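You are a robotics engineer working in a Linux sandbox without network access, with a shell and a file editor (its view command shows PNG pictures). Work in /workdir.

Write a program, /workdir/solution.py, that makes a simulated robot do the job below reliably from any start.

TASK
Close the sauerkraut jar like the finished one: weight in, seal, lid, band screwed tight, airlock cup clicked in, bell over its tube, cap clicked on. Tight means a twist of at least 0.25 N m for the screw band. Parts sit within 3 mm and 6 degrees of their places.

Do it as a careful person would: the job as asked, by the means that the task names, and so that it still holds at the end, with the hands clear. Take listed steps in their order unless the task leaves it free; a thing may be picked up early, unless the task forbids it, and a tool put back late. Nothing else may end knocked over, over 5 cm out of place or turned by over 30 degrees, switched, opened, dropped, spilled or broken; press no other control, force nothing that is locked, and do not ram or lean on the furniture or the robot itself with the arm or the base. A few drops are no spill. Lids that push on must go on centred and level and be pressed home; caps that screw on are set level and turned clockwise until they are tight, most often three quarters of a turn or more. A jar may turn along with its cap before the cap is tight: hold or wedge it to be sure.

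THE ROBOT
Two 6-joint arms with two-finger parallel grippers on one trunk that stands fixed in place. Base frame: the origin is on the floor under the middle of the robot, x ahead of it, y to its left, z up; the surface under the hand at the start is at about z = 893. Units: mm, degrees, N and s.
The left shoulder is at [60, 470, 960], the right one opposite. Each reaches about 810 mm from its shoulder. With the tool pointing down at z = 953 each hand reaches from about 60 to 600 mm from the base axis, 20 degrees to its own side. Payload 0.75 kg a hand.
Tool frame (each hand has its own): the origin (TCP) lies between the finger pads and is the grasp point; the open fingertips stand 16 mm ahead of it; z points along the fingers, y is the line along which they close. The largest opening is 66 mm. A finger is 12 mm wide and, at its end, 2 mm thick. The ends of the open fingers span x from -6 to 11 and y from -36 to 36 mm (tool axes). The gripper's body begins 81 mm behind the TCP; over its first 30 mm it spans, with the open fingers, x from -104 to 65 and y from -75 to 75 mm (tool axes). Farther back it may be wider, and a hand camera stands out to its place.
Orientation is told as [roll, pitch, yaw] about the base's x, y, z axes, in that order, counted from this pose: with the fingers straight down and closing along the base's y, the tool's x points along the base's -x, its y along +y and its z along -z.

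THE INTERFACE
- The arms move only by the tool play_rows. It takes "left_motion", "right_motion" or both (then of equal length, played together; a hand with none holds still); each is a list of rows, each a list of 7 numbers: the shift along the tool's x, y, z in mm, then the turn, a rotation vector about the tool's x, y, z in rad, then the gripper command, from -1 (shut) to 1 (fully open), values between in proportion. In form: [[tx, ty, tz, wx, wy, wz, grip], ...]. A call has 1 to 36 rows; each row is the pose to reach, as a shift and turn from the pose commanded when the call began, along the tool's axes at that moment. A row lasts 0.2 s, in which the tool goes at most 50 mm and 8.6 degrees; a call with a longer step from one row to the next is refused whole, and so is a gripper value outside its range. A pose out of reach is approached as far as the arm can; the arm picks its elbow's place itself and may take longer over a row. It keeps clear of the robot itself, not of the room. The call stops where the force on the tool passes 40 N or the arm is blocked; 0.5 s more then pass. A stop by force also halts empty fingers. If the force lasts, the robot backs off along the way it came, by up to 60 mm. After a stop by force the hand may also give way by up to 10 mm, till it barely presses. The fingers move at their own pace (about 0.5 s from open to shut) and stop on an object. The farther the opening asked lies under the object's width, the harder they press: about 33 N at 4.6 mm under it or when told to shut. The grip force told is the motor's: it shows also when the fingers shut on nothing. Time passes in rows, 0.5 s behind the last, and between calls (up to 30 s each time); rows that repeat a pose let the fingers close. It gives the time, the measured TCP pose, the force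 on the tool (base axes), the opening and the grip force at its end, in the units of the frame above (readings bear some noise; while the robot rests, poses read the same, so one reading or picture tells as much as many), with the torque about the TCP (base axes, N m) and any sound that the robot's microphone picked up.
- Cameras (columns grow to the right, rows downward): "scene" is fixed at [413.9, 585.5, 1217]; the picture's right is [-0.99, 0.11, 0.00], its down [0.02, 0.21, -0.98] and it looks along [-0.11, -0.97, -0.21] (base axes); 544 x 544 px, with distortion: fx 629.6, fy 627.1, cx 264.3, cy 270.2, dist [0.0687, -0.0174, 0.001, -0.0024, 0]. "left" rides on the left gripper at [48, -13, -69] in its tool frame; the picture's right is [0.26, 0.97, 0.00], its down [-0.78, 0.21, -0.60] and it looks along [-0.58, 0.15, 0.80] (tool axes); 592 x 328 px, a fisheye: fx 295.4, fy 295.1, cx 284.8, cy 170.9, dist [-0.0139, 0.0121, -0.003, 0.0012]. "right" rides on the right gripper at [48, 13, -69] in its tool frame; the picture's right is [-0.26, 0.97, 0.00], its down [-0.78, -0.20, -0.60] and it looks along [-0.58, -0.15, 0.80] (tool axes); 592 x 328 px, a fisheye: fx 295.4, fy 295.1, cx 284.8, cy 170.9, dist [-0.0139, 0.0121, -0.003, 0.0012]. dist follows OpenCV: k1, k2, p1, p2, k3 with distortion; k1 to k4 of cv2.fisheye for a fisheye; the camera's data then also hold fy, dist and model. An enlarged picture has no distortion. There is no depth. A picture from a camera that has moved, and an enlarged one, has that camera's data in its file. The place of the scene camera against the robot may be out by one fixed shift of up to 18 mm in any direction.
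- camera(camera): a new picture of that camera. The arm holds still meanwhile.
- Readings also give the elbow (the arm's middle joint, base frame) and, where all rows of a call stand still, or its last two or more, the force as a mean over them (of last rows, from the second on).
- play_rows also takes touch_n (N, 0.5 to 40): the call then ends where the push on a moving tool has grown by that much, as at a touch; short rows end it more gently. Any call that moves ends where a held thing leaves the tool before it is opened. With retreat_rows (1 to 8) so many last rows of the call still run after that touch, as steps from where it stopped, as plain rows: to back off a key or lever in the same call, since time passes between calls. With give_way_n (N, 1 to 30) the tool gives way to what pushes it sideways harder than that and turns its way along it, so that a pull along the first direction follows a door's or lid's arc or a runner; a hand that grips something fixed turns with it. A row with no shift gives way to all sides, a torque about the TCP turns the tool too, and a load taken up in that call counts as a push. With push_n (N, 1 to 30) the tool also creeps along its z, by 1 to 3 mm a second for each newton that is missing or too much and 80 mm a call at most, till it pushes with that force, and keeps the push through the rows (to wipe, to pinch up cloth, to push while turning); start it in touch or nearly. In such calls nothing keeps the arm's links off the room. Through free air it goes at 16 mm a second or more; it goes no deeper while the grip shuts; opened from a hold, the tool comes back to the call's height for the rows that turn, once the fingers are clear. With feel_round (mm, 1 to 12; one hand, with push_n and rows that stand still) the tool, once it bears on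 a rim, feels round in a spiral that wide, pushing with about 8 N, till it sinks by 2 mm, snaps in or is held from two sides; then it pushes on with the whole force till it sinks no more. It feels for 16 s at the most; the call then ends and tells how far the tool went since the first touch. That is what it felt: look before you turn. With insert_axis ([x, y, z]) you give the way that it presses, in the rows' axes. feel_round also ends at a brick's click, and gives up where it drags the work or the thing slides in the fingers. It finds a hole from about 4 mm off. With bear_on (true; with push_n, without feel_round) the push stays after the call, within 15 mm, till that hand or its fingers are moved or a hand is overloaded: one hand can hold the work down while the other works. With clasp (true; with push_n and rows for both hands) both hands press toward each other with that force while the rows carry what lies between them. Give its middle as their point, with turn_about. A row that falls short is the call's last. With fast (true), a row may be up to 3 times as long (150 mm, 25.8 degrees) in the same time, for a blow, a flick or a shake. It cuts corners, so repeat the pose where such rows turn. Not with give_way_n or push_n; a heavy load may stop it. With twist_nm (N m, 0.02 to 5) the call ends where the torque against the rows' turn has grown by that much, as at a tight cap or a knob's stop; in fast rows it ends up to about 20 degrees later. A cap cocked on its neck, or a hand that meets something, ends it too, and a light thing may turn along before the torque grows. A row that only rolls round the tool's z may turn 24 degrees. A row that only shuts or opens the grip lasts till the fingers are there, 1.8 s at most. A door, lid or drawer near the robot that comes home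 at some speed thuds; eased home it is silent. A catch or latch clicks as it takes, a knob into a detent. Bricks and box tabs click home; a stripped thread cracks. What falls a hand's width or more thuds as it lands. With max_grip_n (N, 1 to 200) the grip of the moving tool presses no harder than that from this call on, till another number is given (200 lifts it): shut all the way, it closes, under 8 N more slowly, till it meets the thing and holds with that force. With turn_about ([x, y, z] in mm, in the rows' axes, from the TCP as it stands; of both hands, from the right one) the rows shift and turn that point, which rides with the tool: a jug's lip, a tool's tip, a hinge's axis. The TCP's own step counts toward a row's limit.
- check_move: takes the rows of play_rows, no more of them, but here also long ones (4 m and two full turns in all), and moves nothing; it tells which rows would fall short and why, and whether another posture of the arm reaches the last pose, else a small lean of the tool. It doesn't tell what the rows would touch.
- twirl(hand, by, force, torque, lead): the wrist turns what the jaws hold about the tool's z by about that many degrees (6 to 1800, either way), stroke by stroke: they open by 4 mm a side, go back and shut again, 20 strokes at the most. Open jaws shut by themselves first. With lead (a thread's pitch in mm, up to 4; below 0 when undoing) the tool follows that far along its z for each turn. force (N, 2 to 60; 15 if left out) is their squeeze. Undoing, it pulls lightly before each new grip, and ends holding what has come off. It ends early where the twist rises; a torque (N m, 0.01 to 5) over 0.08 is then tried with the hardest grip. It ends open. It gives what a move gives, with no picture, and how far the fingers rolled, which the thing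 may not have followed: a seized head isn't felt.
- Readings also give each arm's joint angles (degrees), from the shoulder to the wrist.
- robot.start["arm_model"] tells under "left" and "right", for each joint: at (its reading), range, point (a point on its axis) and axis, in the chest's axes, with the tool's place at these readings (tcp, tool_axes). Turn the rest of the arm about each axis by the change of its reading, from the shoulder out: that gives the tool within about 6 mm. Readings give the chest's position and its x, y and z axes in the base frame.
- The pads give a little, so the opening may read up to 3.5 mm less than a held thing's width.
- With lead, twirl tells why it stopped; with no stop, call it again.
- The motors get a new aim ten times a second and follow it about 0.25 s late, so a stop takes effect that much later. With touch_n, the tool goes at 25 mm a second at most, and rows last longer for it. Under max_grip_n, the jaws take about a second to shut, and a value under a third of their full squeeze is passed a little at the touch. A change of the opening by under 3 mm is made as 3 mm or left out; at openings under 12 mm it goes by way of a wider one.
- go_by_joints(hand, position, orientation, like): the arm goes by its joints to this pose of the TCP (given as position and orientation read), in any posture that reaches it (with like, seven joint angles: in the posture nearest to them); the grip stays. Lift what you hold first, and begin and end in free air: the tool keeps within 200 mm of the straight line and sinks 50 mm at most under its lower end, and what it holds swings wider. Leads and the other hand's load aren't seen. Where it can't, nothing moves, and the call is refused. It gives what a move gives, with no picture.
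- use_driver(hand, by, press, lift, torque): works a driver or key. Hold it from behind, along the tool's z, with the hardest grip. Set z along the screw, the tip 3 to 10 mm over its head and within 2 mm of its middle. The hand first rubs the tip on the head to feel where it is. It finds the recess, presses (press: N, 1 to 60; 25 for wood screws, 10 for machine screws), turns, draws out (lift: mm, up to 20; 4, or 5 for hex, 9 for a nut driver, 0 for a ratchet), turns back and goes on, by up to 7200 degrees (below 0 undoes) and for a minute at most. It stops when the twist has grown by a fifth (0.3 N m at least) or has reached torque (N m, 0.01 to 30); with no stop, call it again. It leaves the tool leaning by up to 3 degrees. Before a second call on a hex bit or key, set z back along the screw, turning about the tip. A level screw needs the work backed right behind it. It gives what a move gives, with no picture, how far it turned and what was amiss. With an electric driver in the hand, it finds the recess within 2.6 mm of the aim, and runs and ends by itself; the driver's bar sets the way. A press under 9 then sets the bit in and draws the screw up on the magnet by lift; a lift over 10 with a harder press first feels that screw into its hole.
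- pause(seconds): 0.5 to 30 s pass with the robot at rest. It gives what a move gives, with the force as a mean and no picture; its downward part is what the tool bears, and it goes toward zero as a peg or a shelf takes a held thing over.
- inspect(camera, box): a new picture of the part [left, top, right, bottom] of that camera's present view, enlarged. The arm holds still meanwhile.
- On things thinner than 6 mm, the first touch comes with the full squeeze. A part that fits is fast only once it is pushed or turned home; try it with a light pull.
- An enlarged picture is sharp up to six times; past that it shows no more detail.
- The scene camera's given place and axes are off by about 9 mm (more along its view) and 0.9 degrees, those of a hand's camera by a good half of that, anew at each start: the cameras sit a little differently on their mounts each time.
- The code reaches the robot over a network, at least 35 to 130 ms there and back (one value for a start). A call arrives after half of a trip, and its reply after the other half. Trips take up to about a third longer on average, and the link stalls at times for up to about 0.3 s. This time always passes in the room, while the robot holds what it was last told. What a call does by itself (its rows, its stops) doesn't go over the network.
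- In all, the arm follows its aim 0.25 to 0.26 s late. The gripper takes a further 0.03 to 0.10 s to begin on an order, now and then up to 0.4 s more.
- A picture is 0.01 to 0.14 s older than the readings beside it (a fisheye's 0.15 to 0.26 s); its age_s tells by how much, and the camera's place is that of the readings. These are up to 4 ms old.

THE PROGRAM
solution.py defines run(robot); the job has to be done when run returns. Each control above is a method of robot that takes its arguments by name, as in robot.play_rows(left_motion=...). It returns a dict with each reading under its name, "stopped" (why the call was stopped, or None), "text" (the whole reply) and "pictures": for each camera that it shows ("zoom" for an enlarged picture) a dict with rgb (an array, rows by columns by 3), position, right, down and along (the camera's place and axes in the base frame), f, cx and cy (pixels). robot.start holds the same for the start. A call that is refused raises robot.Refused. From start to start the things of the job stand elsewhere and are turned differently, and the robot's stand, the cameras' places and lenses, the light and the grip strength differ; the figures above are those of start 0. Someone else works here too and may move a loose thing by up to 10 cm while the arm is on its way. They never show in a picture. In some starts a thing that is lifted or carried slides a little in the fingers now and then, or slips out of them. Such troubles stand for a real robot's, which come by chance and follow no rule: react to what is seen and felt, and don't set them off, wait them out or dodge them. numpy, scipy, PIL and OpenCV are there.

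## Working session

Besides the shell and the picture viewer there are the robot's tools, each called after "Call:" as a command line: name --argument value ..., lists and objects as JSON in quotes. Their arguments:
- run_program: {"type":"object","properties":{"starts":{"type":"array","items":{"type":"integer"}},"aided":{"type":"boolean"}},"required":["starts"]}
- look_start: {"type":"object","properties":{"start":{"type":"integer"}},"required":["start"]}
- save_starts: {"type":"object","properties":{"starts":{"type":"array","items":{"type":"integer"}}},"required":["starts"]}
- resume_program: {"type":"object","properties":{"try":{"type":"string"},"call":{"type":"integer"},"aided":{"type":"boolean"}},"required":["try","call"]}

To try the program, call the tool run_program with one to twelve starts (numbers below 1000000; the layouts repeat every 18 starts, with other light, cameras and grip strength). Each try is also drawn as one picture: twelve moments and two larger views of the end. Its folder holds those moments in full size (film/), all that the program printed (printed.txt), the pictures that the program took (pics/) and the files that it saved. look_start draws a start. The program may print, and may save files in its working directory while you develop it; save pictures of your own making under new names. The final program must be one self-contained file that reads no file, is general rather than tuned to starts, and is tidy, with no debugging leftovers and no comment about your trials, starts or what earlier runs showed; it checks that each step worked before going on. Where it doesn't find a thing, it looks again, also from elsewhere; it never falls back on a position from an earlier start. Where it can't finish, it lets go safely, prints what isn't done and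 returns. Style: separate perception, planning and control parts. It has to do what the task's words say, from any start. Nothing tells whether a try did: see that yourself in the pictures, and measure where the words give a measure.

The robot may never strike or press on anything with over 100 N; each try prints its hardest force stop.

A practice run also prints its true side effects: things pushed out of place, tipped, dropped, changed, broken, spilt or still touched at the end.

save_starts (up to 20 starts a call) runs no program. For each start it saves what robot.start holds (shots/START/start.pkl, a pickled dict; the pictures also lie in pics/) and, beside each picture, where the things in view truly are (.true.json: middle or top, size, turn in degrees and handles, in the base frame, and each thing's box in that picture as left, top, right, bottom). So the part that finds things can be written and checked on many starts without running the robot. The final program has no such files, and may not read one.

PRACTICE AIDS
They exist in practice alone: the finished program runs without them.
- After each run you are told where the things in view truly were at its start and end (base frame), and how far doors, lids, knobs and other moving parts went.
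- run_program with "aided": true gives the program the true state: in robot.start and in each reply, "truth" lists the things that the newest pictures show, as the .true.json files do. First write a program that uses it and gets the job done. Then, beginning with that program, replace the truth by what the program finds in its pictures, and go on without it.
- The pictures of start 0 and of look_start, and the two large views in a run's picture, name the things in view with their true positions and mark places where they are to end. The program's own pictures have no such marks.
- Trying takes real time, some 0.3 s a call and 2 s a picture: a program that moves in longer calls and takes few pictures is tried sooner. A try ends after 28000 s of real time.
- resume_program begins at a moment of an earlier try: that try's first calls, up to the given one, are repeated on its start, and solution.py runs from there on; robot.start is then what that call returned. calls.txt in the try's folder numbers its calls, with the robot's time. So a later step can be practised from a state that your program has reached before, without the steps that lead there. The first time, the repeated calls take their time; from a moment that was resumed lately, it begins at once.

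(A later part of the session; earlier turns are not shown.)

```bash
cd /workdir; cat src/a_geometry.py src/b_models.py
```

```text
import contextlib
import functools
import itertools

import cv2
import numpy as np
from scipy import ndimage
from scipy.linalg import block_diag
from scipy.spatial import ConvexHull
from scipy.spatial.transform import Rotation

UP = np.array([0.0, 0.0, 1.0])
TOOL_DOWN = np.diag([-1.0, 1.0, -1.0])


# ================================================================ geometry

def unit(v):
    v = np.asarray(v, float)
    return v / np.maximum(np.linalg.norm(v, axis=-1, keepdims=True), 1e-12)


def turn(rotvec):
    return cv2.Rodrigues(np.asarray(rotvec, float))[0]


def turn_of(matrix):
    return Rotation.from_matrix(matrix).as_rotvec()


def spin(axis, degrees):
    return turn(np.asarray(axis, float) * np.radians(degrees))


def angle_between(a, b):
    return float(np.degrees(np.arccos(np.clip(unit(a) @ unit(b), -1, 1))))


def shortest_turn(a, b):
    """The rotation that takes direction a to direction b."""
    return spin(unit(np.cross(a, b)), angle_between(a, b))


def across(axis):
    """Two unit vectors square to an axis."""
    u = unit(np.cross(axis, np.eye(3)[np.argmin(np.abs(axis))]))
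    return u, np.cross(axis, u)


def level(heading):
    """The level direction with this heading (degrees from the base's x)."""
    return np.array([np.cos(np.radians(heading)), np.sin(np.radians(heading)), 0.0])


def heading_of(v):
    return float(np.degrees(np.arctan2(v[1], v[0])))


def tool_axes(heading, lean, roll=0.0):
    """Axes of a tool that leans from the vertical toward a heading and is rolled about itself."""
    return spin(UP, heading) @ spin((0, -1, 0), lean) @ TOOL_DOWN @ spin(UP, roll)


class Pose:
    """A rigid frame: position p and axes R (as columns)."""

    def __init__(self, p=(0, 0, 0), R=np.eye(3)):
        self.p, self.R = np.array(p, float), np.array(R, float)

    def __matmul__(self, other):
        return Pose(self.p + self.R @ other.p, self.R @ other.R)

    def inverse(self):
        return Pose(-self.R.T @ self.p, self.R.T)

    def apply(self, points):
        return np.asarray(points, float) @ self.R.T + self.p

    def local(self, points):
        return (np.asarray(points, float) - self.p) @ self.R

    def shifted(self, shift):
        return Pose(self.p + shift, self.R)

    def turned(self, R, about):
        return Pose(about + R @ (self.p - about), R @ self.R)

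    def toward(self, other, share):
        return Pose(self.p + share * (other.p - self.p), self.R @ turn(share * turn_of(self.R.T @ other.R)))

    def gap(self, other):
        """Distance (mm) and angle (degrees) to another pose."""
        cosine = (np.sum(self.R * other.R) - 1) / 2
        return float(np.linalg.norm(other.p - self.p)), float(np.degrees(np.arccos(np.clip(cosine, -1, 1))))


def read_pose(reply, hand):
    R = Rotation.from_euler("xyz", reply[hand + "_orientation"], degrees=True).as_matrix()
    return Pose(reply[hand + "_position"], R @ TOOL_DOWN)


def camera_pose(picture):
    axes = np.array([picture["right"], picture["down"], picture["along"]], float).T
    return Pose(picture["position"], Rotation.from_matrix(axes).as_matrix())


class Kinematics:
    """One arm: waist, shoulder, elbow and a three-joint wrist."""

    def __init__(self, start, hand):
        model = start["arm_model"][hand]
        chest = Pose(start["chest position"], np.array(start["chest axes"]).T)
        self.joints = [i for i, (low, high) in enumerate(model["range"]) if high > low]
        self.range = np.array(model["range"])[self.joints]
        self.points = chest.apply(np.array(model["point"])[self.joints])
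        self.axes = unit(np.array(model["axis"])[self.joints] @ chest.R.T)
        self.tool = read_pose(start, hand)
        self.points, self.axes, self.tool = self.chain(-np.array(model["at"])[self.joints])
        self.shoulder = self.points[1]
        self.wrist = self.tool.local(self.points[4])
        self.ahead = unit(np.cross(self.axes[1], UP))
        self.aside = np.cross(self.axes[0], self.ahead)
        upper, fore = self.points[2] - self.points[1], self.points[4] - self.points[2]
        self.lengths = np.linalg.norm(upper), np.linalg.norm(fore)
        self.slopes = np.arctan2(upper[2], upper @ self.ahead), np.arctan2(fore[2], fore @ self.ahead)
        self.wrist_axes = np.array([np.cross(self.axes[4], self.axes[3]), self.axes[4], self.axes[3]])
        self.span = sum(self.lengths)

    def chain(self, angles):
        """The joints' points and axes and the tool's pose at these angles."""
        frame, points, axes = Pose(), [], []
        for point, axis, angle in zip(self.points, self.axes, angles):
            points.append(frame.apply(point))
            axes.append(frame.R @ axis)
            R = spin(axis, angle)
            frame = frame @ Pose(point - R @ point, R)
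        return np.array(points), np.array(axes), frame @ self.tool

    def pose(self, angles):
        return self.chain(angles)[2]

    def rates(self, angles, point):
        """Shift (mm) of a point of the tool and turn (degrees) of the tool per degree of each joint."""
        points, axes, tool = self.chain(angles)
        return np.r_[np.radians(np.cross(axes, tool.apply(point) - points)).T, axes.T]

    def solve(self, pose):
        """Joint angles (elbow up, wrist bent down) for a pose, and the reach to spare (mm)."""
        to_wrist = pose.apply(self.wrist) - self.shoulder
        l1, l2 = self.lengths
        distance = np.linalg.norm(to_wrist)
        d = min(max(distance, 100), self.span - 1e-3)
        waist = np.arctan2(self.aside @ to_wrist, self.ahead @ to_wrist)
        rise = np.arcsin(to_wrist[2] / distance)
        shoulder = self.slopes[0] - rise - np.arccos((l1 * l1 + d * d - l2 * l2) / (2 * l1 * d))
        elbow = self.slopes[1] - rise + np.arccos((l2 * l2 + d * d - l1 * l1) / (2 * l2 * d)) - shoulder
        rest = (turn(self.axes[0] * waist) @ turn(self.axes[1] * (shoulder + elbow))).T @ pose.R @ self.tool.R.T
        m = self.wrist_axes @ rest @ self.wrist_axes.T
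        wrist = [np.arctan2(m[1, 2], m[0, 2]), np.arccos(min(max(m[2, 2], -1), 1)),
                 np.arctan2(m[2, 1], -m[2, 0]) * np.sign(self.axes[5] @ self.axes[3])]
        return np.degrees([waist, shoulder, elbow, *wrist]), self.span - distance

    def ease(self, pose):
        """How far (mm or degrees) a pose is from the arm's limits; below zero it is out of reach."""
        angles, spare = self.solve(pose)
        return min(spare - 4, angles[4] - 14, np.min(angles - self.range[:, 0]) - 4, np.min(self.range[:, 1] - angles) - 4)


class Shape:
    """A body of revolution, given by its section: (radius, height) corners, anticlockwise."""

    def __init__(self, corners, colours, clear=False):
        self.corners = np.array(corners, float)
        self.colours = [colours] * len(corners) if isinstance(colours, str) else list(colours)
        self.clear = clear
        self.ends = np.roll(self.corners, -1, axis=0)
        run = self.ends - self.corners
        self.normals = unit(np.c_[run[:, 1], -run[:, 0]])

    def raised(self, height):
        return Shape(self.corners + (0, height), self.colours, self.clear)

    def hits(self, origins, directions):
        """For rays in the body's frame: the distance to the surface (inf if missed) and the face met."""
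        o, d = np.broadcast_arrays(origins, directions)
        a, b = self.normals.T
        c = np.sum(self.normals * self.corners, axis=1)
        e, g = c - b * o[:, 2:], -b * d[:, 2:]
        qa = a * a * np.sum(d[:, :2] ** 2, 1, keepdims=True) - g * g
        qb = a * a * np.sum(o[:, :2] * d[:, :2], 1, keepdims=True) - e * g
        qc = a * a * np.sum(o[:, :2] ** 2, 1, keepdims=True) - e * e
        square = np.where(np.abs(a) < 1e-9, 0.0, qb * qb - qa * qc)
        root = np.sqrt(np.maximum(square, 0))
        qa = np.where(np.abs(qa) < 1e-12, 1e-12, qa)
        low, high = np.minimum(self.corners, self.ends) - 1e-3, np.maximum(self.corners, self.ends) + 1e-3
        best = np.full(qa.shape, np.inf)
        for t in ((-qb - root) / qa, (-qb + root) / qa):
            r = np.hypot(o[:, :1] + t * d[:, :1], o[:, 1:2] + t * d[:, 1:2])
            z = o[:, 2:] + t * d[:, 2:]
            met = ((square >= 0) & (t > 0) & (r >= low[:, 0]) & (r <= high[:, 0]) & (z >= low[:, 1])
                   & (z <= high[:, 1]) & (np.abs(a * r + b * z - c) < 1e-2))
            best = np.where(met, np.minimum(best, t), best)
        return best.min(1), best.argmin(1)

    def edges(self, eye, step):
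        """Points on the rims and flanks that face an eye: place, tangent, outward way, face, is-contour."""
        found = []
        for i, (corner, end, normal) in enumerate(zip(self.corners, self.ends, self.normals)):
            before = self.normals[i - 1]
            if corner[0] > 0 and before @ normal < 0.97:
                phi = np.linspace(0, 2 * np.pi, max(12, int(2 * np.pi * corner[0] / step)), endpoint=False)
                points = revolve(corner, phi)
                facing = [np.sum(revolve(n, phi) * (eye - points), 1) > 0 for n in (before, normal)]
                convex = before[0] * normal[1] - before[1] * normal[0] > 0
                contour = (facing[0] != facing[1]) & convex
                seen = (facing[0] | facing[1] if convex else facing[0] & facing[1]) | self.clear
                seen &= contour | (before @ normal < 0.82)
                face = np.where(facing[1], i, (i - 1) % len(self.corners))
                parts = (points, revolve((1, 0), phi + np.pi / 2), revolve(unit(before + normal), phi), face,
                         contour, np.full(len(phi), i))
                found.append([part[seen] for part in parts])
            length = np.linalg.norm(end - corner)
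            if corner[0] + end[0] > 0 and (normal[0] > 0.1 or self.clear and normal[0] < -0.1) and length > step:
                cosine = (corner[0] - normal[1] * (eye[2] - corner[1]) / normal[0]) / np.hypot(*eye[:2])
                count = int(length / step)
                section = corner + ((np.arange(count) + 0.5) / count)[:, None] * (end - corner)
                for side in (-1, 1) if abs(cosine) < 1 else ():
                    phi = np.full(count, np.arctan2(eye[1], eye[0]) + side * np.arccos(cosine))
                    found.append([revolve(section.T, phi), revolve(unit(end - corner), phi), revolve(normal, phi),
                                  np.full(count, i), np.full(count, normal[0] > 0), np.full(count, -1 - i)])
        return [np.concatenate(part) for part in zip(*found)]

    def distance(self, points):
        """Distance of points (body frame) from the solid; zero inside."""
        flat = np.c_[np.hypot(points[:, 0], points[:, 1]), points[:, 2]][:, None]
        run = self.ends - self.corners
        share = np.clip(np.sum((flat - self.corners) * run, 2) / np.sum(run * run, 1), 0, 1)
        gap = np.linalg.norm(flat - self.corners - share[..., None] * run, axis=2).min(1)
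        spans = (self.corners[:, 1] > flat[..., 1]) != (self.ends[:, 1] > flat[..., 1])
        crossing = self.corners[:, 0] + (flat[..., 1] - self.corners[:, 1]) * run[:, 0] / (run[:, 1] + 1e-12)
        return np.where(np.sum(spans & (crossing > flat[..., 0]), 1) % 2 == 1, -gap, gap)


def revolve(corner, phi):
    return np.stack(np.broadcast_arrays(corner[0] * np.cos(phi), corner[0] * np.sin(phi), corner[1]), -1)


class Body:
    """Shapes on a common axis; base is the middle of the foot."""

    def __init__(self, shapes, base, axis=UP):
        self.shapes, self.base, self.axis = shapes, np.array(base, float), unit(axis)
        corners = np.concatenate([shape.corners for shape in shapes])
        self.radius, self.height, self.low = *corners.max(0), corners[:, 1].min()

    def frame(self):
        return Pose(self.base, np.array([*across(self.axis), self.axis]).T)

    def point(self, height):
        return self.base + height * self.axis

    def middle(self):
        return self.point((self.low + self.height) / 2)

    def pivot(self):
        """The point of the axis, near the top, that pictures tell best."""
        return self.point(max(0.75 * self.height, self.height - 16))

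    def placed(self, pivot, axis):
        return Body(self.shapes, pivot - (self.pivot() - self.base) @ self.axis * unit(axis), axis)

    def upper_part(self):
        return Body(self.shapes[-3:], self.base, self.axis)

    def lies(self):
        return abs(self.axis[2]) < 0.7

    def carried(self, pose):
        """The same body after the frame it is given in is placed at pose."""
        return Body(self.shapes, pose.apply(self.base), pose.R @ self.axis)

    def hull(self, count=12):
        """Points round the body's rims."""
        phi = np.linspace(0, 2 * np.pi, count, endpoint=False)
        return self.frame().apply(np.concatenate([revolve(c, phi) for s in self.shapes for c in s.corners]))

    def distance(self, points):
        local = self.frame().local(points)
        return np.min([shape.distance(local) for shape in self.shapes], axis=0)

    def depth(self, origins, directions, clear=False):
        """How far rays go before an opaque part of the body stops them, or with clear, any part."""
        frame = self.frame()
        o, d = frame.local(origins), directions @ frame.R
        return np.min([np.full(len(d), np.inf)] + [s.hits(o, d)[0] for s in self.shapes if clear or not s.clear], axis=0)

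    def colours_seen(self, eye, directions):
        """The colour that each ray meets; an opaque part shows through a clear one."""
        frame, colours, depths = self.frame(), [np.full(len(directions), "")], [np.full(len(directions), 1e9)]
        for shape in self.shapes:
            depth, face = shape.hits(frame.local(eye)[None], directions @ frame.R)
            colours.append(np.array(shape.colours)[face])
            depths.append(depth + 1e3 * shape.clear)
        return np.choose(np.argmin(depths, axis=0), colours)


# ================================================================ what the things look like

SHAPES = {
    "weight": [Shape([(0, 0), (17.7, 0), (20.5, 3), (20.5, 10), (6, 10), (7.5, 24), (6, 26), (0, 26)], "mint")],
    "seal": [Shape([(18.35, 0), (19.5, 0), (21.5, 3), (21.5, 7), (27, 7), (27, 9.5), (18.35, 9.5)], "red")],
    "lid": [Shape([(5.25, 0), (15, 0), (17.5, 3), (17.5, 5), (27, 5), (27, 8), (10.9, 8), (10.9, 22), (6.7, 22),
                   (5.25, 20.5)], ["white"] * 6 + ["black"] * 4)],
    "band": [Shape([(29.2, 0), (31.1, 0), (31.1, 19), (21, 19), (21, 17), (29.2, 17)], "gold")],
    "cup": [Shape([(0, 0), (3.3, 0), (5, 4), (5, 15.1), (14.8, 15.1), (17, 19), (17, 65), (14.8, 65), (14.8, 19), (5, 19),
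                   (5, 48), (0, 48)], "ice", clear=True)],
    "bell": [Shape([(0, 0), (10.45, 0), (10.45, 28), (9, 31), (0, 31)], "yellow")],
    "cap": [Shape([(0, 0), (19.9, 0), (19.9, 9.8), (18.8, 12), (0, 12)], "blue")],
    "stand": [Shape([(6, 0), (24, 0), (24, 21), (6, 21)], "wood")],
    "jar": [Shape([(0, 0), (31, 0), (34.7, 4), (34.7, 70.5), (27.2, 91), (0, 91)], "kraut"),
            Shape([(22.25, 91), (27, 91), (27, 125), (22.25, 125)], "glass", clear=True)],
}

# The height of each part's foot over the table in the closed jar.
SEATS = {"weight": 91.0, "seal": 118.0, "lid": 122.5, "band": 113.5, "cup": 129.3, "bell": 153.0, "cap": 185.0}
# The same for parts that are set on but not yet screwed or pressed home.
RESTS = {**SEATS, "band": 119.0, "cup": 130.3, "cap": 187.0}
SHAPES["finished jar"] = [Shape(SHAPES["jar"][0].corners, "purple"), SHAPES["jar"][1]] + [
    SHAPES[name][0].raised(SEATS[name]) for name in ("lid", "band", "cup", "cap")]

# hue range (degrees), saturation range, value range
COLOURS = {
    "red": ((-14, 16), (0.45, 1), (0.08, 1)),
    "mint": ((115, 175), (0.14, 0.6), (0.12, 1)),
    "blue": ((205, 232), (0.45, 1), (0.12, 1)),
    "yellow": ((36, 58), (0.55, 1), (0.25, 1)),
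    "gold": ((28, 54), (0.5, 1), (0.08, 1)),
    "wood": ((18, 40), (0.33, 0.7), (0.2, 1)),
    "kraut": ((48, 75), (0.25, 0.8), (0.15, 1)),
    "purple": ((305, 345), (0.4, 1), (0.05, 1)),
    "ice": ((170, 230), (0.07, 0.4), (0.25, 1)),
    "black": (None, (0, 0.5), (0, 0.27)),
    "white": (None, (0, 0.2), (0.4, 1)),
    "glass": (None, (0, 1), (0, 1)),
    "table": (None, (0, 0.2), (0.42, 1)),
    "coloured": (None, (0.36, 1), (0.2, 1)),
}

# The patch of colour that gives each thing away: colour, height of its middle, radius.
PATCHES = {"weight": ("mint", 12, 21), "seal": ("red", 7, 28), "cap": ("blue", 9, 21), "band": ("gold", 13, 33),
           "bell": ("yellow", 17, 13), "lid": ("black", 16, 12), "stand": ("wood", 14, 26), "jar": ("kraut", 55, 38),
           "cup": ("ice", 17, 22), "finished jar": ("purple", 45, 36)}

# One finger in the tool's frame, y counted outward from its pad.
FINGER_OUTLINE = np.array([(13.7, 14.2, -12), (7.9, 1.05, 17.4), (8.0, 0, 16), (-1.65, -0.1, 15.8), (-12.7, 3, -15)])
FINGER_BLOCK = np.array([(8.2, 0, 16), (-1.8, 0, 16), (8.2, 2, 16), (-1.8, 2, 16), (25, 6, -52), (-31, 6, -52),
                         (30, 27, -45), (-35, 27, -45), (30, 27, -80), (-35, 27, -80), (30, 7, -80), (-35, 7, -80)])
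FINGERTIPS = np.array([3.2, 0.0, 16.0])
FULL_OPENING = 66.0


def both_fingers(points, opening):
    """Finger points on either side of the tool."""
    return [(points + (0, opening / 2, 0)) * (1, side, 1) for side in (1, -1)]


def box_points(x, y, z, spacing=16):
    """Points on the faces of a box."""
    sides = [np.linspace(low, high, int(np.ceil((high - low) / spacing)) + 1) for low, high in (x, y, z)]
    grid = np.stack(np.meshgrid(*sides), -1).reshape(-1, 3)
    return grid[np.any((grid == grid.min(0)) | (grid == grid.max(0)), axis=1)]


# The gripper behind its fingers: rail, camera, bracket and motor.
HAND_POINTS = np.concatenate([
    box_points((-27, 29), (-75, 75), (-111, -81)), box_points((36, 66), (-27, 27), (-95, -66)),
    box_points((-104, -30), (-24, 24), (-125, -95)), box_points((-118, -60), (-24, 24), (-145, -108), 24),
    box_points((-35, 35), (-35, 35), (-230, -111), 24)])
FINGER_POINTS = np.concatenate([
    box_points((-1.8 - 0.38 * d, 8.2 + 0.24 * d), (0.1 * d, 1.5 + 0.44 * min(d, 58)), (16 - d, 16 - d), 12)
    for d in (0, 6, 13, 21, 30, 40, 52, 65, 80)])

# The waffle iron, from the middle of its handle with x to the front: body, dial and handle.
HANDLE_HEIGHT = 88.0
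HANDLE_LINE = np.array([(0, y) for y in range(-38, 39, 2)] + [(x, y) for x in range(-34, -7, 2) for y in (-46, 46)]
                       + [(-2.5, -43.5), (-2.5, 43.5)])
WAFFLE_IRON = [box_points(*sides, 500) for sides in (
    ((-230, -40), (-108, 108), (0, 108)), ((-40, -24), (-72, -44), (22, 50)), ((-7, 7), (-52, 52), (81, 95)),
    ((-40, 0), (-52, -40), (81, 95)), ((-40, 0), (40, 52), (81, 95)))]
```

```bash
cd /workdir; sed -n 1,330p src/c_perception.py
```

```text
# ================================================================ perception

class View:
    """An enlarged (pinhole) picture, with the pose of its camera."""

    def __init__(self, picture, pose, white=1.0):
        self.rgb = np.asarray(picture["rgb"], np.uint8)
        self.f, self.centre = picture["f"], np.array([picture["cx"], picture["cy"]])
        self.pose, self.white = pose, white
        self.size = np.array(self.rgb.shape[1::-1])
        self.smooth = cv2.GaussianBlur(self.rgb.astype(np.float32), (0, 0), 0.9)
        self.maps = {}

    def project(self, points):
        q = self.pose.local(points)
        return self.centre + self.f * q[..., :2] / np.maximum(q[..., 2:], 1e-3)

    def rays(self, pixels):
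        q = (np.asarray(pixels, float) - self.centre) / self.f
        return unit(np.concatenate([q, np.ones(q.shape[:-1] + (1,))], -1)) @ self.pose.R.T

    def inside(self, pixels, margin=0):
        return np.all((pixels >= margin) & (pixels <= self.size - 1 - margin), axis=-1)

    def sample(self, image, pixels):
        pixels = np.asarray(pixels, np.float32)
        return cv2.remap(image, pixels[..., 0], pixels[..., 1], cv2.INTER_LINEAR, borderMode=cv2.BORDER_REPLICATE)

    def cast(self):
        """The picture's colour cast, from its bright, nearly grey pixels; None if it has too few."""
        pixels = self.smooth[::4, ::4].reshape(-1, 3)
        top = pixels.max(1)
        grey = pixels[(top > 110) & (top < 248) & (pixels.min(1) > 0.75 * top)]
        return np.median(grey / grey.mean(1, keepdims=True), axis=0) if len(grey) > 1500 else None

    def likeness(self, colour):
        """Per pixel, from 0 to 1, how well it fits a part's colour."""
        if "hsv" not in self.maps:
            balanced = np.minimum(self.smooth / (255 * self.white), 0.98 / np.max(self.white))
            self.maps["hsv"] = cv2.cvtColor(balanced.astype(np.float32), cv2.COLOR_RGB2HSV)
        if colour not in self.maps:
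            hue, saturation, value = COLOURS[colour]
            h, s, v = cv2.split(self.maps["hsv"])
            fit = within(s, *saturation, 0.35 * saturation[0] or 0.08) * within(np.minimum(v, 1), *value, 0.08)
            if hue:
                fit *= within((h - np.mean(hue) + 180) % 360 - 180, -np.ptp(hue) / 2, np.ptp(hue) / 2, 6)
            self.maps[colour] = fit.astype(np.float32)
        return self.maps[colour]


class WideView(View):
    """A whole fisheye picture."""

    def __init__(self, picture, pose, white=1.0):
        super().__init__(picture, pose, white)
        self.dist = picture["dist"]

    def project(self, points):
        return fisheye_pixels(self.pose.local(points), self.f, self.centre, self.dist)

    def rays(self, pixels):
        q = (np.asarray(pixels, float) - self.centre) / self.f
        angle = bent = np.linalg.norm(q, axis=-1, keepdims=True)
        for _ in range(3):
            angle = bent / fisheye_gain(angle, self.dist)
        return np.concatenate([unit(q) * np.sin(angle), np.cos(angle)], -1) @ self.pose.R.T

    def shown(self):
        """The pixels that are clear of the fingers."""
        return ~self.covered([self.fingers], 2)

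    def read(self, image, points):
        """An image's values where these points (rows by columns by 3) fall in it; zero outside it."""
        pixels = self.project(points).astype(np.float32)
        return cv2.remap(image.astype(np.float32), pixels[..., 0], pixels[..., 1], cv2.INTER_LINEAR)

    def covered(self, things, grow):
        """The pixels that these things cover, or nearly."""
        grid = np.mgrid[:self.size[0]:3, :self.size[1]:3].T + 1
        rays, depth = self.rays(grid.reshape(-1, 2)), np.full(grid.size // 2, np.inf)
        for thing in things:
            depth = np.minimum(depth, thing.depth(self.pose.p[None], rays, clear=True))
        mask = cv2.dilate(np.isfinite(depth).reshape(grid.shape[:2]).astype(np.uint8), np.ones((2 * grow + 1,) * 2))
        return np.kron(mask, np.ones((3, 3), np.uint8))[:self.size[1], :self.size[0]] > 0


def fisheye_gain(angle, dist):
    square = np.minimum(angle, 1.2) ** 2
    return 1 + square * (dist[0] + square * (dist[1] + square * (dist[2] + square * dist[3])))


def fisheye_pixels(points, f, centre, dist):
    off_axis = np.hypot(points[..., 0], points[..., 1]) + 1e-9
    angle = np.arctan2(off_axis, points[..., 2])
    return centre + points[..., :2] * (f * angle * fisheye_gain(angle, dist) / off_axis)[..., None]


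def within(x, low, high, soft):
    return np.clip(np.minimum(x - low, high - x) / soft + 1, 0, 1)


class Blocks:
    """Convex blocks, each given by its corners."""

    def __init__(self, pose, blocks):
        self.planes = [ConvexHull(pose.apply(corners)).equations - (0, 0, 0, 0.7) for corners in blocks]

    def contains(self, points):
        return np.any([np.all(points @ planes[:, :3].T + planes[:, 3] < 0, axis=-1) for planes in self.planes], axis=0)

    def depth(self, origins, directions, clear=False):
        depth = np.full(len(directions), np.inf)
        for planes in self.planes:
            slope = directions @ planes[:, :3].T
            t = -(origins @ planes[:, :3].T + planes[:, 3]) / np.where(np.abs(slope) < 1e-9, 1e-9, slope)
            enter, leave = np.where(slope < 0, t, 0).max(1), np.where(slope >= 0, t, np.inf).min(1)
            depth = np.where(enter < leave, np.minimum(depth, enter), depth)
        return depth


def nearest(things, eye, directions):
    """How far rays go before one of these things stops them."""
    return np.min([np.full(len(directions), np.inf)] + [thing.depth(eye[None], directions) for thing in things], axis=0)


class Outline:
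    """The edge points of a body that a view should show."""

    def __init__(self, view, body, others, spacing=7):
        frame, eye = body.frame(), view.pose.p
        step = max(0.7, spacing * np.linalg.norm(body.point(body.height) - eye) / view.f)
        rows = []
        for k, shape in enumerate(body.shapes):
            points, tangents, outward, faces, contour, ids = shape.edges(frame.local(eye), step)
            rows.append((frame.apply(points), tangents @ frame.R.T, outward @ frame.R.T,
                         np.array(shape.colours, "U8")[faces], contour, ids + np.sign(ids + .5) * 100 * k))
        points, tangents, outward, colours, contour, ids = (np.concatenate(part) for part in zip(*rows))
        pixels = view.project(points)
        along = unit(view.project(points + 0.01 * tangents) - pixels)
        normals = np.c_[-along[:, 1], along[:, 0]]
        normals *= np.where(np.sum(normals * (view.project(points + 0.01 * outward) - pixels), 1) < 0, -1, 1)[:, None]
        lifted = points + 0.25 * outward - eye
        keep = view.inside(pixels, 4) & (view.pose.local(points)[:, 2] > 10)
        keep &= nearest([body, *others], eye, unit(lifted)) > np.linalg.norm(lifted, axis=1) - 0.3
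        border = contour & np.isinf(body.depth(eye[None], view.rays(pixels + 3 * normals), clear=True))
        self.points, self.pixels, self.normals, self.colours, self.border, self.ids = (
            part[keep] for part in (points, pixels, normals, colours, border, ids))


def edge_peaks(view, pixels, normals, reach, faint=0.035):
    """Edges that cross the lines through these pixels: offsets (px), trust from 0 to 1, and the lines' pixels."""
    steps = np.arange(-reach - 2, reach + 3)
    lines = pixels[:, None] + steps[None, :, None] * normals[:, None]
    along = np.c_[-normals[:, 1], normals[:, 0]][:, None]
    strips = [np.log(view.sample(view.smooth, lines + k * along) + 20) for k in (-3, -1.5, 0, 1.5, 3)]
    mean = np.mean(strips, axis=0)
    contrast = np.linalg.norm(mean[:, 2:] - mean[:, :-2], axis=2)
    sideways = np.linalg.norm(strips[4] - strips[0], axis=2)[:, 1:-1] / 3
    strength = np.maximum(contrast - sideways, 0) * view.inside(lines[:, 1:-1], 1)
    before, here, after = strength[:, :-2], strength[:, 1:-1], strength[:, 2:]
    offsets = steps[2:-2] + np.clip(0.5 * (before - after) / np.minimum(before - 2 * here + after, -1e-6), -1, 1)
    return offsets, ((here >= before) & (here > after)) * here ** 2 / (here ** 2 + faint ** 2), lines[:, 2:-2]


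def likeliest(offsets, trust):
    """Of the edges on each line, the best one near the line's middle."""
    reach = offsets.shape[1] // 2
    best = np.argmax(trust * np.exp(-0.5 * (np.arange(-reach, reach + 1) / (0.6 * reach)) ** 2), axis=1)
    rows = np.arange(len(best))
    return offsets[rows, best], trust[rows, best]


def find_edges(view, outline, reach):
    """For each outline point, the offset to the likeliest edge of the right colour, and the trust in it."""
    faint = np.where(outline.colours == "ice", 0.018, 0.035)[:, None]
    offsets, trust, lines = edge_peaks(view, outline.pixels, outline.normals, reach, faint)
    for colour in set(outline.colours) - {"glass"}:
        rows, floor = outline.colours == colour, 0.6 if colour == "ice" else 0.1
        inner, outer = (view.sample(view.likeness(colour), lines[rows] + k * outline.normals[rows][:, None])
                        for k in (-3, 3))
        trust[rows] *= np.where(outline.border[rows][:, None], (floor + (1 - floor) * inner) * (1 - 0.6 * outer),
                                0.6 * (floor + (1 - floor) * np.maximum(inner, outer)))
    return likeliest(offsets, trust)


def offset_rates(view, points, normals):
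    """How fast each point's picture moves along its normal (px) as the point moves (mm)."""
    q = view.pose.local(points)
    rates = np.c_[normals, -np.sum(normals * q[:, :2], 1) / q[:, 2]] * view.f / q[:, 2:]
    return rates @ view.pose.R.T


def robust_step(rates, offsets, trust, reach, prior, back):
    """The change of parameters that best explains edge offsets, and its covariance."""
    change, noise = np.zeros(rates.shape[1]), 0.7 + 0.6 * reach
    for scale in (reach, 0.6 * reach, 0.4 * reach, 0.3 * reach):
        weight = trust / (1 + ((offsets - rates @ change) / scale) ** 2) ** 2 / noise ** 2
        matrix = rates.T @ (rates * weight[:, None]) + prior
        change = np.linalg.solve(matrix, rates.T @ (weight * offsets) + prior @ back)
    return change, np.linalg.inv(matrix)


class Fit(Body):
    """A body as found in a view, with the share of its outline that the picture bears out."""
    support, score, seen, cov = 0.0, 0.0, 0, 1e4 * np.eye(5)

    def good(self, support=0.45):
        return self.support > support and self.seen >= 20


class Doubt:
    """How far a guess may be off: shifts (mm) along some axes and turns (degrees) about them."""

    def __init__(self, shift, tilt, axes=np.eye(3)):
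        self.shift = axes @ np.diag(np.broadcast_to(shift, 3) ** -2.0) @ axes.T
        self.tilt = axes @ np.diag(np.radians(np.broadcast_to(tilt, 3)) ** -2.0) @ axes.T

    def weights(self, sideways):
        return block_diag(self.shift, sideways.T @ self.tilt @ sideways)


def refine(view, guess, doubt, others=(), start=None, reaches=(16, 12, 8, 6, 4, 3, 3)):
    """Fit a body's pose to the edges in a view. The guess serves as a prior."""
    fit = Fit(guess.shapes, (start or guess).base, (start or guess).axis)
    for reach in reaches:
        outline = Outline(view, fit, others)
        if len(outline.points) < 12:
            return Fit(fit.shapes, fit.base, fit.axis)
        offsets, trust = find_edges(view, outline, reach)
        pivot, sideways = fit.pivot(), np.array(across(fit.axis)).T
        rates = offset_rates(view, outline.points, outline.normals)
        rates = np.c_[rates, np.cross(outline.points - pivot, rates) @ sideways]
        back = np.r_[guess.pivot() - pivot, np.cross(fit.axis, guess.axis) @ sideways]
        change, cov = robust_step(rates, offsets, trust, reach, doubt.weights(sideways), back)
        moved = fit.placed(pivot + change[:3], turn(sideways @ change[3:]) @ fit.axis)
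        fit = Fit(moved.shapes, moved.base, moved.axis)
        good = np.minimum(trust / 0.35, 1) * (np.abs(offsets - rates @ change) < 1.5)
        fit.seen, fit.score, fit.cov = int(outline.border.sum()), float(good.mean()), cov
        fit.support = float(good[outline.border].mean()) if fit.seen >= 12 else fit.score
    return fit


def best_fit(view, guess, doubt, others=(), start=None, thorough=False):
    """Fit a body; if the fit is weak, or where asked, also from some places nearby."""
    scale = view.f / np.linalg.norm(guess.middle() - view.pose.p)
    reach = int(np.clip(3.5 * scale, 12, 26))
    best = refine(view, guess, doubt, others, start, (reach, 3 * reach // 4, reach // 2, 6, 4, 3, 3))
    if thorough or best.support < 0.6:
        along = unit(guess.middle() - view.pose.p)
        for way in (best.axis, unit(np.cross(best.axis, along) + 1e-6), 1.5 * along):
            for side in (-2, 2):
                fit = refine(view, guess, doubt, others, Body(best.shapes, best.base + side * way, best.axis), (8, 6, 4, 3, 3))
                best = max(best, fit, key=lambda entry: entry.score)
    return best


def acquire(view, guess, others=(), within_mm=25.0, scales=(0.88, 0.94, 1, 1.06, 1.13)):
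    """Slide the body's silhouette over the picture to where its colours are; returns the match and the body there."""
    cell, eye = 6, view.pose.p
    count = view.size[0] // cell
    distance = np.linalg.norm(guess.middle() - eye)
    reach = int(np.ceil(within_mm * view.f / distance / cell))
    pad = min(reach, count // 3)

    def grid(margin):
        return view.rays((np.mgrid[-margin:count + margin, -margin:count + margin].T.reshape(-1, 2) + 0.5) * cell - 0.5)

    shown, rays = (nearest(others, eye, grid(0)) > distance).reshape(count, count), grid(pad)
    shifts = np.mgrid[-reach:reach + 1, -reach:reach + 1].T
    best = (-np.inf, guess)
    for scale in scales:
        body = Body(guess.shapes, guess.base + (scale - 1) * (guess.middle() - eye), guess.axis)
        colours, score = body.colours_seen(eye, rays), 0
        for colour in set(colours) - {"", "white", "glass"}:
            mask = (colours == colour).reshape(count + 2 * pad, -1).astype(np.float32)
            rim = cv2.dilate(mask, np.ones((7, 7))) - mask
            fit = cv2.resize(view.likeness(colour)[:count * cell, :count * cell], (count, count),
                             interpolation=cv2.INTER_AREA)
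            for evidence, template in ((2 * fit - 1, mask), (-fit, rim)):
                padded = np.pad(evidence * shown, reach + pad).astype(np.float32)
                score = score + cv2.matchTemplate(padded, template, cv2.TM_CCORR)
        score = score - 0.05 * np.abs(score).max() * (np.sum(shifts ** 2, -1) / reach ** 2 + ((scale - 1) / 0.15) ** 2)
        at = np.unravel_index(np.argmax(score), score.shape)
        if score[at] > best[0]:
            moved = eye + view.rays(view.project(body.middle()) + cell * shifts[at]) * distance * scale
            best = (score[at], Body(guess.shapes, body.base + moved - body.middle(), guess.axis))
    return best


def presence(view, body, others):
    """How much of a body's silhouette, as far as it is in sight, has the body's colours."""
    pixels = np.mgrid[:view.size[0]:6, :view.size[1]:6].T.reshape(-1, 2)
    rays, eye = view.rays(pixels), view.pose.p
    colours = body.colours_seen(eye, rays)
    colours[nearest(others, eye, rays) < body.depth(eye[None], rays, clear=True)] = ""
    likeness = [view.likeness(colour)[tuple(pixels[colours == colour].T[::-1])] for colour in set(colours) - {"", "white", "glass"}]
    return float(np.concatenate(likeness).mean()) if likeness else 0.0


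def plan_view(views, images, cells, height, blank):
    """The mean of these images over the views, on a level plane; it tends to blank where few views show a cell."""
    points, total, count = np.dstack([cells, np.full(cells.shape[:2], height)]), 0.5 * blank, 0.5
    for view, image in zip(views, images):
        total, count = total + view.read(image * view.shown, points), count + view.read(view.shown, points)
    return (total / count).astype(np.float32)


def contrast(image, inner, outer):
    """For each pixel, the image's mean under one mask less its mean under another."""
    return cv2.filter2D(image, -1, (inner / inner.sum() - outer / outer.sum()).astype(np.float32))


def likely_places(views, name, cells, table):
    """Where a thing may stand on the table, going by patches of its colour; the likeliest place first."""
    colour, height, radius = PATCHES[name]
    share = plan_view(views, [view.likeness(colour) for view in views], cells, table + height, 0.0)
    bare = plan_view(views, [view.likeness("table") for view in views], cells, table + height, 0.5)
    gap = np.hypot(*np.mgrid[-16:17, -16:17]) * (cells[1, 0, 0] - cells[0, 0, 0])
    round_it = (gap > 1.2 * radius + 8) & (gap < 1.2 * radius + 22)
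    score = contrast(share, gap < radius, round_it) * cv2.filter2D(bare, -1, round_it / round_it.sum())
    peaks = (score == ndimage.maximum_filter(score, 11)) & (score > 0.1)
    return [np.r_[place, table + height] for place in cells[peaks][np.argsort(-score[peaks])]]


def find_waffle_iron(views, cells, table):
    """The waffle iron as blocks, or None. It is as pale as the table, so it is found by its dark handle."""
    cells = ndimage.zoom(cells, (2, 2, 1), order=1)
```

```bash
cd /workdir; sed -n 331,600p src/c_perception.py
```

```text
    values = [view.smooth.max(-1) for view in views]
    values = [np.minimum(value / np.percentile(value[view.shown], 80), 0.7) for view, value in zip(views, values)]
    light = plan_view(views, values, cells, table + HANDLE_HEIGHT, 0.5)
    best, grid = (0.1, None), (cells[1, 0, 0] - cells[0, 0, 0]) * np.mgrid[-28:29, -28:29].transpose(1, 2, 0)
    for heading in range(0, 360, 2):
        gap = np.linalg.norm((grid @ spin(UP, heading)[:2, :2])[:, :, None] - HANDLE_LINE, axis=-1).min(-1)
        score = contrast(light, (gap > 10) & (gap < 16), gap < 5)
        at = np.unravel_index(np.argmax(score), score.shape)
        if score[at] > best[0]:
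            best = (score[at], Pose((*cells[at], table), spin(UP, heading)))
    trace("iron", best[0], best[1] and best[1].p, best[1] and heading_of(best[1].R[:, 0]))
    return best[1] and Blocks(best[1], WAFFLE_IRON)


def map_table(views, cells, heights, table, known):
    """Which cells over the table are filled by things other than the known ones.

    A cell is free where the bare table is seen through it, and whatever fills a cell stands on the table."""
    iron = find_waffle_iron(views, cells, table)
    points = np.stack(np.broadcast_arrays(cells[..., :1], cells[..., 1:], table + heights), -1)
    bare, coloured = np.zeros((2, *points.shape[:3]), np.float32)
    for view in views:
        shown = view.shown & ~view.covered([*known, iron] if iron else known, 2)
        votes = shown * (view.likeness("table") - view.likeness("coloured"))
        votes = view.read(votes, points.reshape(len(points), -1, 3)).reshape(bare.shape)
        bare, coloured = bare + (votes > 0.5), coloured + (votes < -0.5)
    tally = np.cumsum(np.where((coloured >= 2) & (bare <= 0.2 * coloured), 1, -1), axis=2)
    tall = ndimage.grey_opening(np.where(tally.max(2) > 0, np.argmax(tally, axis=2) + 1, 0), size=5)
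    filled = np.arange(len(heights)) < ndimage.grey_dilation(tall, size=3)[..., None]
    return filled | (iron.contains(points) if iron else False)


def fit_mount(shots, mount):
    """Where a hand's camera sits, from (view, opening) pairs of its fingertips; also the share of edges found."""
    counts = (14, 1, 5, 14)
    runs = np.diff(FINGER_OUTLINE, axis=0)
    line = np.concatenate([corner + run * ((np.arange(n) + 0.5) / n)[:, None]
                           for corner, run, n in zip(FINGER_OUTLINE, runs, counts)])
    tangents = np.concatenate(both_fingers(np.repeat(runs, counts, axis=0), 0))
    sides = np.repeat([1, -1], len(line))[:, None]

    def outline(view, opening, pose):
        view.pose = pose
        points = np.concatenate(both_fingers(line, opening))
        pixels = view.project(points)
        along = unit(view.project(points + 0.01 * tangents) - pixels)
        return points, pixels, np.c_[-along[:, 1], along[:, 0]] * sides

    def darker_inside(view, pixels, normals, distance):
        inner, outer = (np.log(view.sample(view.smooth, pixels + k * normals).max(-1) + 20) for k in (-distance, distance))
        return np.clip(outer - inner, -0.6, 0.6) * view.inside(pixels, distance)

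    shifts = np.mgrid[-18:18.1:1.5, -18:18.1:1.5, -15:16:3].reshape(3, -1).T
    score = 0
    for view, opening in shots:
        points, _, normals = outline(view, opening, mount)
        score = score + darker_inside(view, view.project(points - shifts[:, None]), normals, 8).mean(1)
    pose, prior = mount.shifted(shifts[np.argmax(score)]), np.diag(np.r_[6, 6, 6, np.radians([0.4, 0.4, 0.4])] ** -2)
    for reach in (14, 10, 6, 4, 3, 3):
        rows = []
        for view, opening in shots:
            points, pixels, normals = outline(view, opening, pose)
            offsets, trust, lines = edge_peaks(view, pixels, normals, reach)
            offsets, trust = likeliest(offsets, trust * np.clip(darker_inside(view, lines, normals[:, None], 3) / 0.4, 0, 1))
            rates = offset_rates(view, points, normals)
            rows.append((-np.c_[rates, np.cross(points - pose.p, rates)], offsets, trust))
        rates, offsets, trust = (np.concatenate(part) for part in zip(*rows))
        change, _ = robust_step(rates, offsets, trust, reach, prior, np.r_[mount.p - pose.p, turn_of(mount.R @ pose.R.T)])
        pose = Pose(pose.p + change[:3], turn(change[3:]) @ pose.R)
    return pose, float(np.mean((trust > 0.4) & (np.abs(offsets) < 1.5)))


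class Camera:
    """A hand's camera: its lens, its place on the tool, and the errors of the arm that carries it."""

    def __init__(self, start, hand, kinematics):
        self.lens, self.kinematics = start["pictures"][hand], kinematics
        self.size = np.array(np.shape(self.lens["rgb"])[1::-1])
        self.nominal = read_pose(start, hand).inverse() @ camera_pose(self.lens)
        self.fitted = self.nominal
        self.errors = np.zeros(9)
        self.casts, self.mount_support = [], 0.0

    @property
    def offsets(self):
        """What each joint's reading lacks (degrees)."""
        return self.errors[:6]

    @property
    def mount(self):
        return self.fitted.turned(turn(np.radians(self.errors[6:])), FINGERTIPS)

    def white(self):
        return np.median(self.casts, axis=0) if self.casts else 1.0

    def pixels(self, tool, points):
        """Where points fall in the fisheye picture."""
        lens = self.lens
        return fisheye_pixels((tool @ self.mount).local(points), lens["f"], (lens["cx"], lens["cy"]), lens["dist"])

    def box(self, tool, points):
        """A square of the picture, clear of its far sides, that holds as much of these points as it can."""
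        pixels = self.pixels(tool, points)
        low = np.array([self.size[0] / 2 - 0.72 * self.size[1], 0])
        first, last = (np.clip(p, low, self.size - low) for p in (pixels.min(0) - 4, pixels.max(0) + 4))
        side = int(np.clip(np.max(last - first), 64, self.size[1]))
        corner = np.clip((first + last - side) / 2, low, self.size - low - side).astype(int)
        return [*corner.tolist(), *(corner + side).tolist()]

    def view(self, picture, opening, load, kind=View):
        view = kind(picture, None, self.white())
        view.angles = self.kinematics.solve(camera_pose(picture) @ self.nominal.inverse())[0]
        view.camera, view.opening, view.load = self, opening, load
        return self.locate(view)

    def locate(self, view):
        """Give a view the pose that follows from the present calibration."""
        view.tool = self.kinematics.pose(view.angles + self.offsets)
        view.pose, view.fingers = view.tool @ self.mount, Blocks(view.tool, both_fingers(FINGER_BLOCK, view.opening))
        return view


class Calibration:
    """Estimates the arms' errors, the table's height and the places of upright things from all sightings of them."""
    ERROR_SD = np.array([1.0, 0.8, 0.8, 2.0, 2.0, 2.0, 0.3, 0.3, 0.3])

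    def __init__(self, cameras, table):
        self.cameras, self.first_table, self.table = cameras, table, table
        self.marks, self.heights, self.sightings = [], [], []

    def new_mark(self, point, height, height_sd):
        """A fixed point of a thing, at about this height over the table."""
        self.marks.append(np.array(point, float))
        self.heights.append((height, height_sd))
        return len(self.marks) - 1

    def add(self, mark, view, fit, upright=True):
        R, distance = view.pose.R, np.linalg.norm(fit.pivot() - view.pose.p)
        cov = R.T @ (2 * fit.cov[:3, :3]) @ R + (0.5 ** 2 + (0.003 * distance) ** 2) * np.eye(3)
        point = view.pose.local(fit.pivot())
        cov += 0.008 ** 2 * np.outer(point, point)
        tilt = 2 * np.trace(fit.cov[3:, 3:]) + np.radians(0.4) ** 2 if upright else 1e6
        self.sightings.append((view.camera, view.angles, mark, point, R.T @ fit.axis, cov, tilt))

    def solve(self, rounds=1):
        first = 9 * len(self.cameras) + 1
        for _ in range(rounds):
            size = first + 3 * len(self.marks)
            prior = np.r_[np.tile(self.ERROR_SD, len(self.cameras)), 4.0, np.full(size - first, 100.0)] ** -2.0
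            matrix, pull = np.diag(prior), np.zeros(size)
            pull[:first] = prior[:first] * np.r_[-np.ravel([c.errors for c in self.cameras]), self.first_table - self.table]
            for k, (mark, (height, sd)) in enumerate(zip(self.marks, self.heights)):
                at, rate = [first - 1, first + 3 * k + 2], np.array([-1.0, 1.0])
                matrix[np.ix_(at, at)] += np.outer(rate, rate) / sd ** 2
                pull[at] -= rate * (mark[2] - self.table - height) / sd ** 2
            for camera, angles, mark, point, axis, cov, tilt in self.sightings:
                points, axes, tool = camera.kinematics.chain(angles + camera.offsets)
                pose = tool @ camera.mount
                point, axis = pose.apply(point), pose.R @ axis
                spins, pivots = np.radians(np.r_[axes, tool.R.T]), np.r_[points, [tool.apply(FINGERTIPS)] * 3]
                rates = np.c_[np.r_[np.cross(spins, point - pivots).T, np.cross(spins, axis).T[:2]], -np.eye(5, 3)]
                miss, weight = np.r_[point - self.marks[mark], axis[:2]], np.eye(5) / tilt
                weight[:3, :3] = np.linalg.inv(pose.R @ cov @ pose.R.T)
                weight /= 1 + miss @ weight @ miss / 12
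                at = np.r_[9 * self.cameras.index(camera) + np.arange(9), first + 3 * mark + np.arange(3)]
                matrix[np.ix_(at, at)] += rates.T @ weight @ rates
                pull[at] -= rates.T @ weight @ miss
            change = np.linalg.solve(matrix, pull)
            for k, camera in enumerate(self.cameras):
                camera.errors += change[9 * k:9 * k + 9]
            self.table += change[first - 1]
            for mark, shift in zip(self.marks, change[first:].reshape(-1, 3)):
                mark += shift


class Scene:
    """Where the things are, kept up to date from the hands' pictures."""

    def __init__(self, cameras, table):
        self.calibration = Calibration(cameras, table)
        self.shapes, self.bodies, self.marks, self.fitted = dict(SHAPES), {}, {}, {}

    @property
    def table(self):
        return self.calibration.table

    def forget(self, name):
        self.marks.pop(name, None)
        return self.bodies.pop(name, None)

    def add_to_jar(self, name, height):
        """From now on a part counts as a piece of the jar. Those that lie loose inside are no guide to its place."""
        self.forget(name)
        self.fitted[name] = height
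        self.shapes["jar"] = SHAPES["jar"] + [SHAPES[part][0].raised(foot) for part, foot in self.fitted.items()
                                              if part not in ("weight", "bell")]
        self.bodies["jar"] = Body(self.shapes["jar"], self.forget("jar").base)

    def leeway(self, camera):
        """How far (mm) off a thing may appear to a camera, going by how well its arm is known so far."""
        return max(10.0, 40.0 - 4 * sum(sighting[0] is camera for sighting in self.calibration.sightings))

    def hiders(self, view, name, near):
        """What may hide a thing at a place from a view."""
        eye, things = view.pose.p, [view.fingers] + ([view.load.carried(view.tool)] if view.load else [])
        for other, body in self.bodies.items():
            apart = np.linalg.norm(np.cross(body.middle() - eye, unit(near.middle() - eye)))
            if other != name and apart < body.radius + near.radius + (body.height + near.height) / 2 + 10:
                things.append(body)
        return things

    def in_sight(self, view, name, body):
        """Whether a wide view shows a body near its middle, with nothing known in front of it."""
        pixel, ray = view.project(body.pivot()), body.pivot() - view.pose.p
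        return bool(view.inside(pixel, 18) and abs(pixel[0] - view.size[0] / 2) < 0.62 * view.size[1]
                    and nearest(self.hiders(view, name, body), view.pose.p, unit(ray)[None])[0] > np.linalg.norm(ray) < 520)

    def candidates(self, views, name, cells):
        """The likely places of a thing that are not taken by another."""
        return [place for place in likely_places(views, name, cells, self.table)
                if all(np.linalg.norm((place - body.middle())[:2]) > body.radius + 8 for body in self.bodies.values())]

    def measure(self, view, name, guess, spread):
        """Fit a thing that is within spread (mm) of a guess."""
        others, scales = self.hiders(view, name, guess), (1,) if name == "cup" else (0.88, 0.94, 1, 1.06, 1.13)
        start = acquire(view, guess, others, spread, scales)[1] if spread > 3 else guess
        doubt = Doubt((spread, spread, 1.5), (1, 1, 8)) if guess.lies() else Doubt(spread, 1.5 if name == "jar" else 4)
        fit = best_fit(view, guess, doubt, others, start, thorough=name == "cup")
        show(view, fit, others, name)
        return fit

    def identify(self, view, name, place):
        """Fit a thing that may rest on the table near a place, standing or, if it is the cup, lying."""
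        shapes, leeway = self.shapes[name], self.leeway(view.camera)
        guesses = [Body(shapes, (*place[:2], self.table)).upper_part()]
        if name == "cup":
            lying = [Body(shapes, place - 38 * level(heading), level(heading)) for heading in range(0, 360, 10)]
            found = [acquire(view, guess, self.hiders(view, name, guess), 25, (1,)) for guess in lying]
            best = int(np.argmax([match for match, _ in found]))
            guesses = [found[k % 36][1] for k in (best, best + 18)]
            guesses = [Body(shapes, guess.base + (place[2] - guess.base[2]) * UP, guess.axis) for guess in guesses]
        return max((self.measure(view, name, guess, leeway + 8) for guess in guesses), key=lambda fit: fit.score)

    def on_table(self, view, fit):
        """Whether a fit is good and has its thing resting on the table."""
        lowest = fit.middle()[2] - fit.radius if fit.lies() else fit.base[2]
        return fit.good(0.5 if fit.lies() else 0.6) and abs(lowest - self.table) < self.leeway(view.camera)

    def record(self, name, view, fit):
        """Take in a sighting of a thing on the table. One that has been moved counts as a new landmark."""
        body = Body(self.shapes[name], fit.base, fit.axis).placed(fit.pivot(), fit.axis * (1, 1, 0) if fit.lies() else UP)
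        if name not in self.marks or np.linalg.norm(self.bodies[name].pivot() - fit.pivot()) > 1.2 * self.leeway(view.camera) - 6:
            height = body.radius if body.lies() else (body.pivot() - body.base)[2]
            self.marks[name] = self.calibration.new_mark(fit.pivot(), height, 1.0 if name == "jar" else 0.3)
        self.bodies[name] = body
        self.calibration.add(self.marks[name], view, fit, not body.lies())
        self.calibration.solve(2)
        for other, mark in self.marks.items():
            self.bodies[other] = self.bodies[other].placed(self.calibration.marks[mark], self.bodies[other].axis)

    def local(self, name, view, fit):
        """The thing as it lies for the arm in the posture of this view, which counts most nearby."""
        body, before = self.bodies[name], view.pose
        pivot = (view.camera.locate(view).pose @ before.inverse()).apply(fit.pivot())
        gain = np.linalg.inv(1.05 * np.eye(3) + 2 * fit.cov[:3, :3])
        return body.placed(body.pivot() + gain @ (pivot - body.pivot()), body.axis)
```

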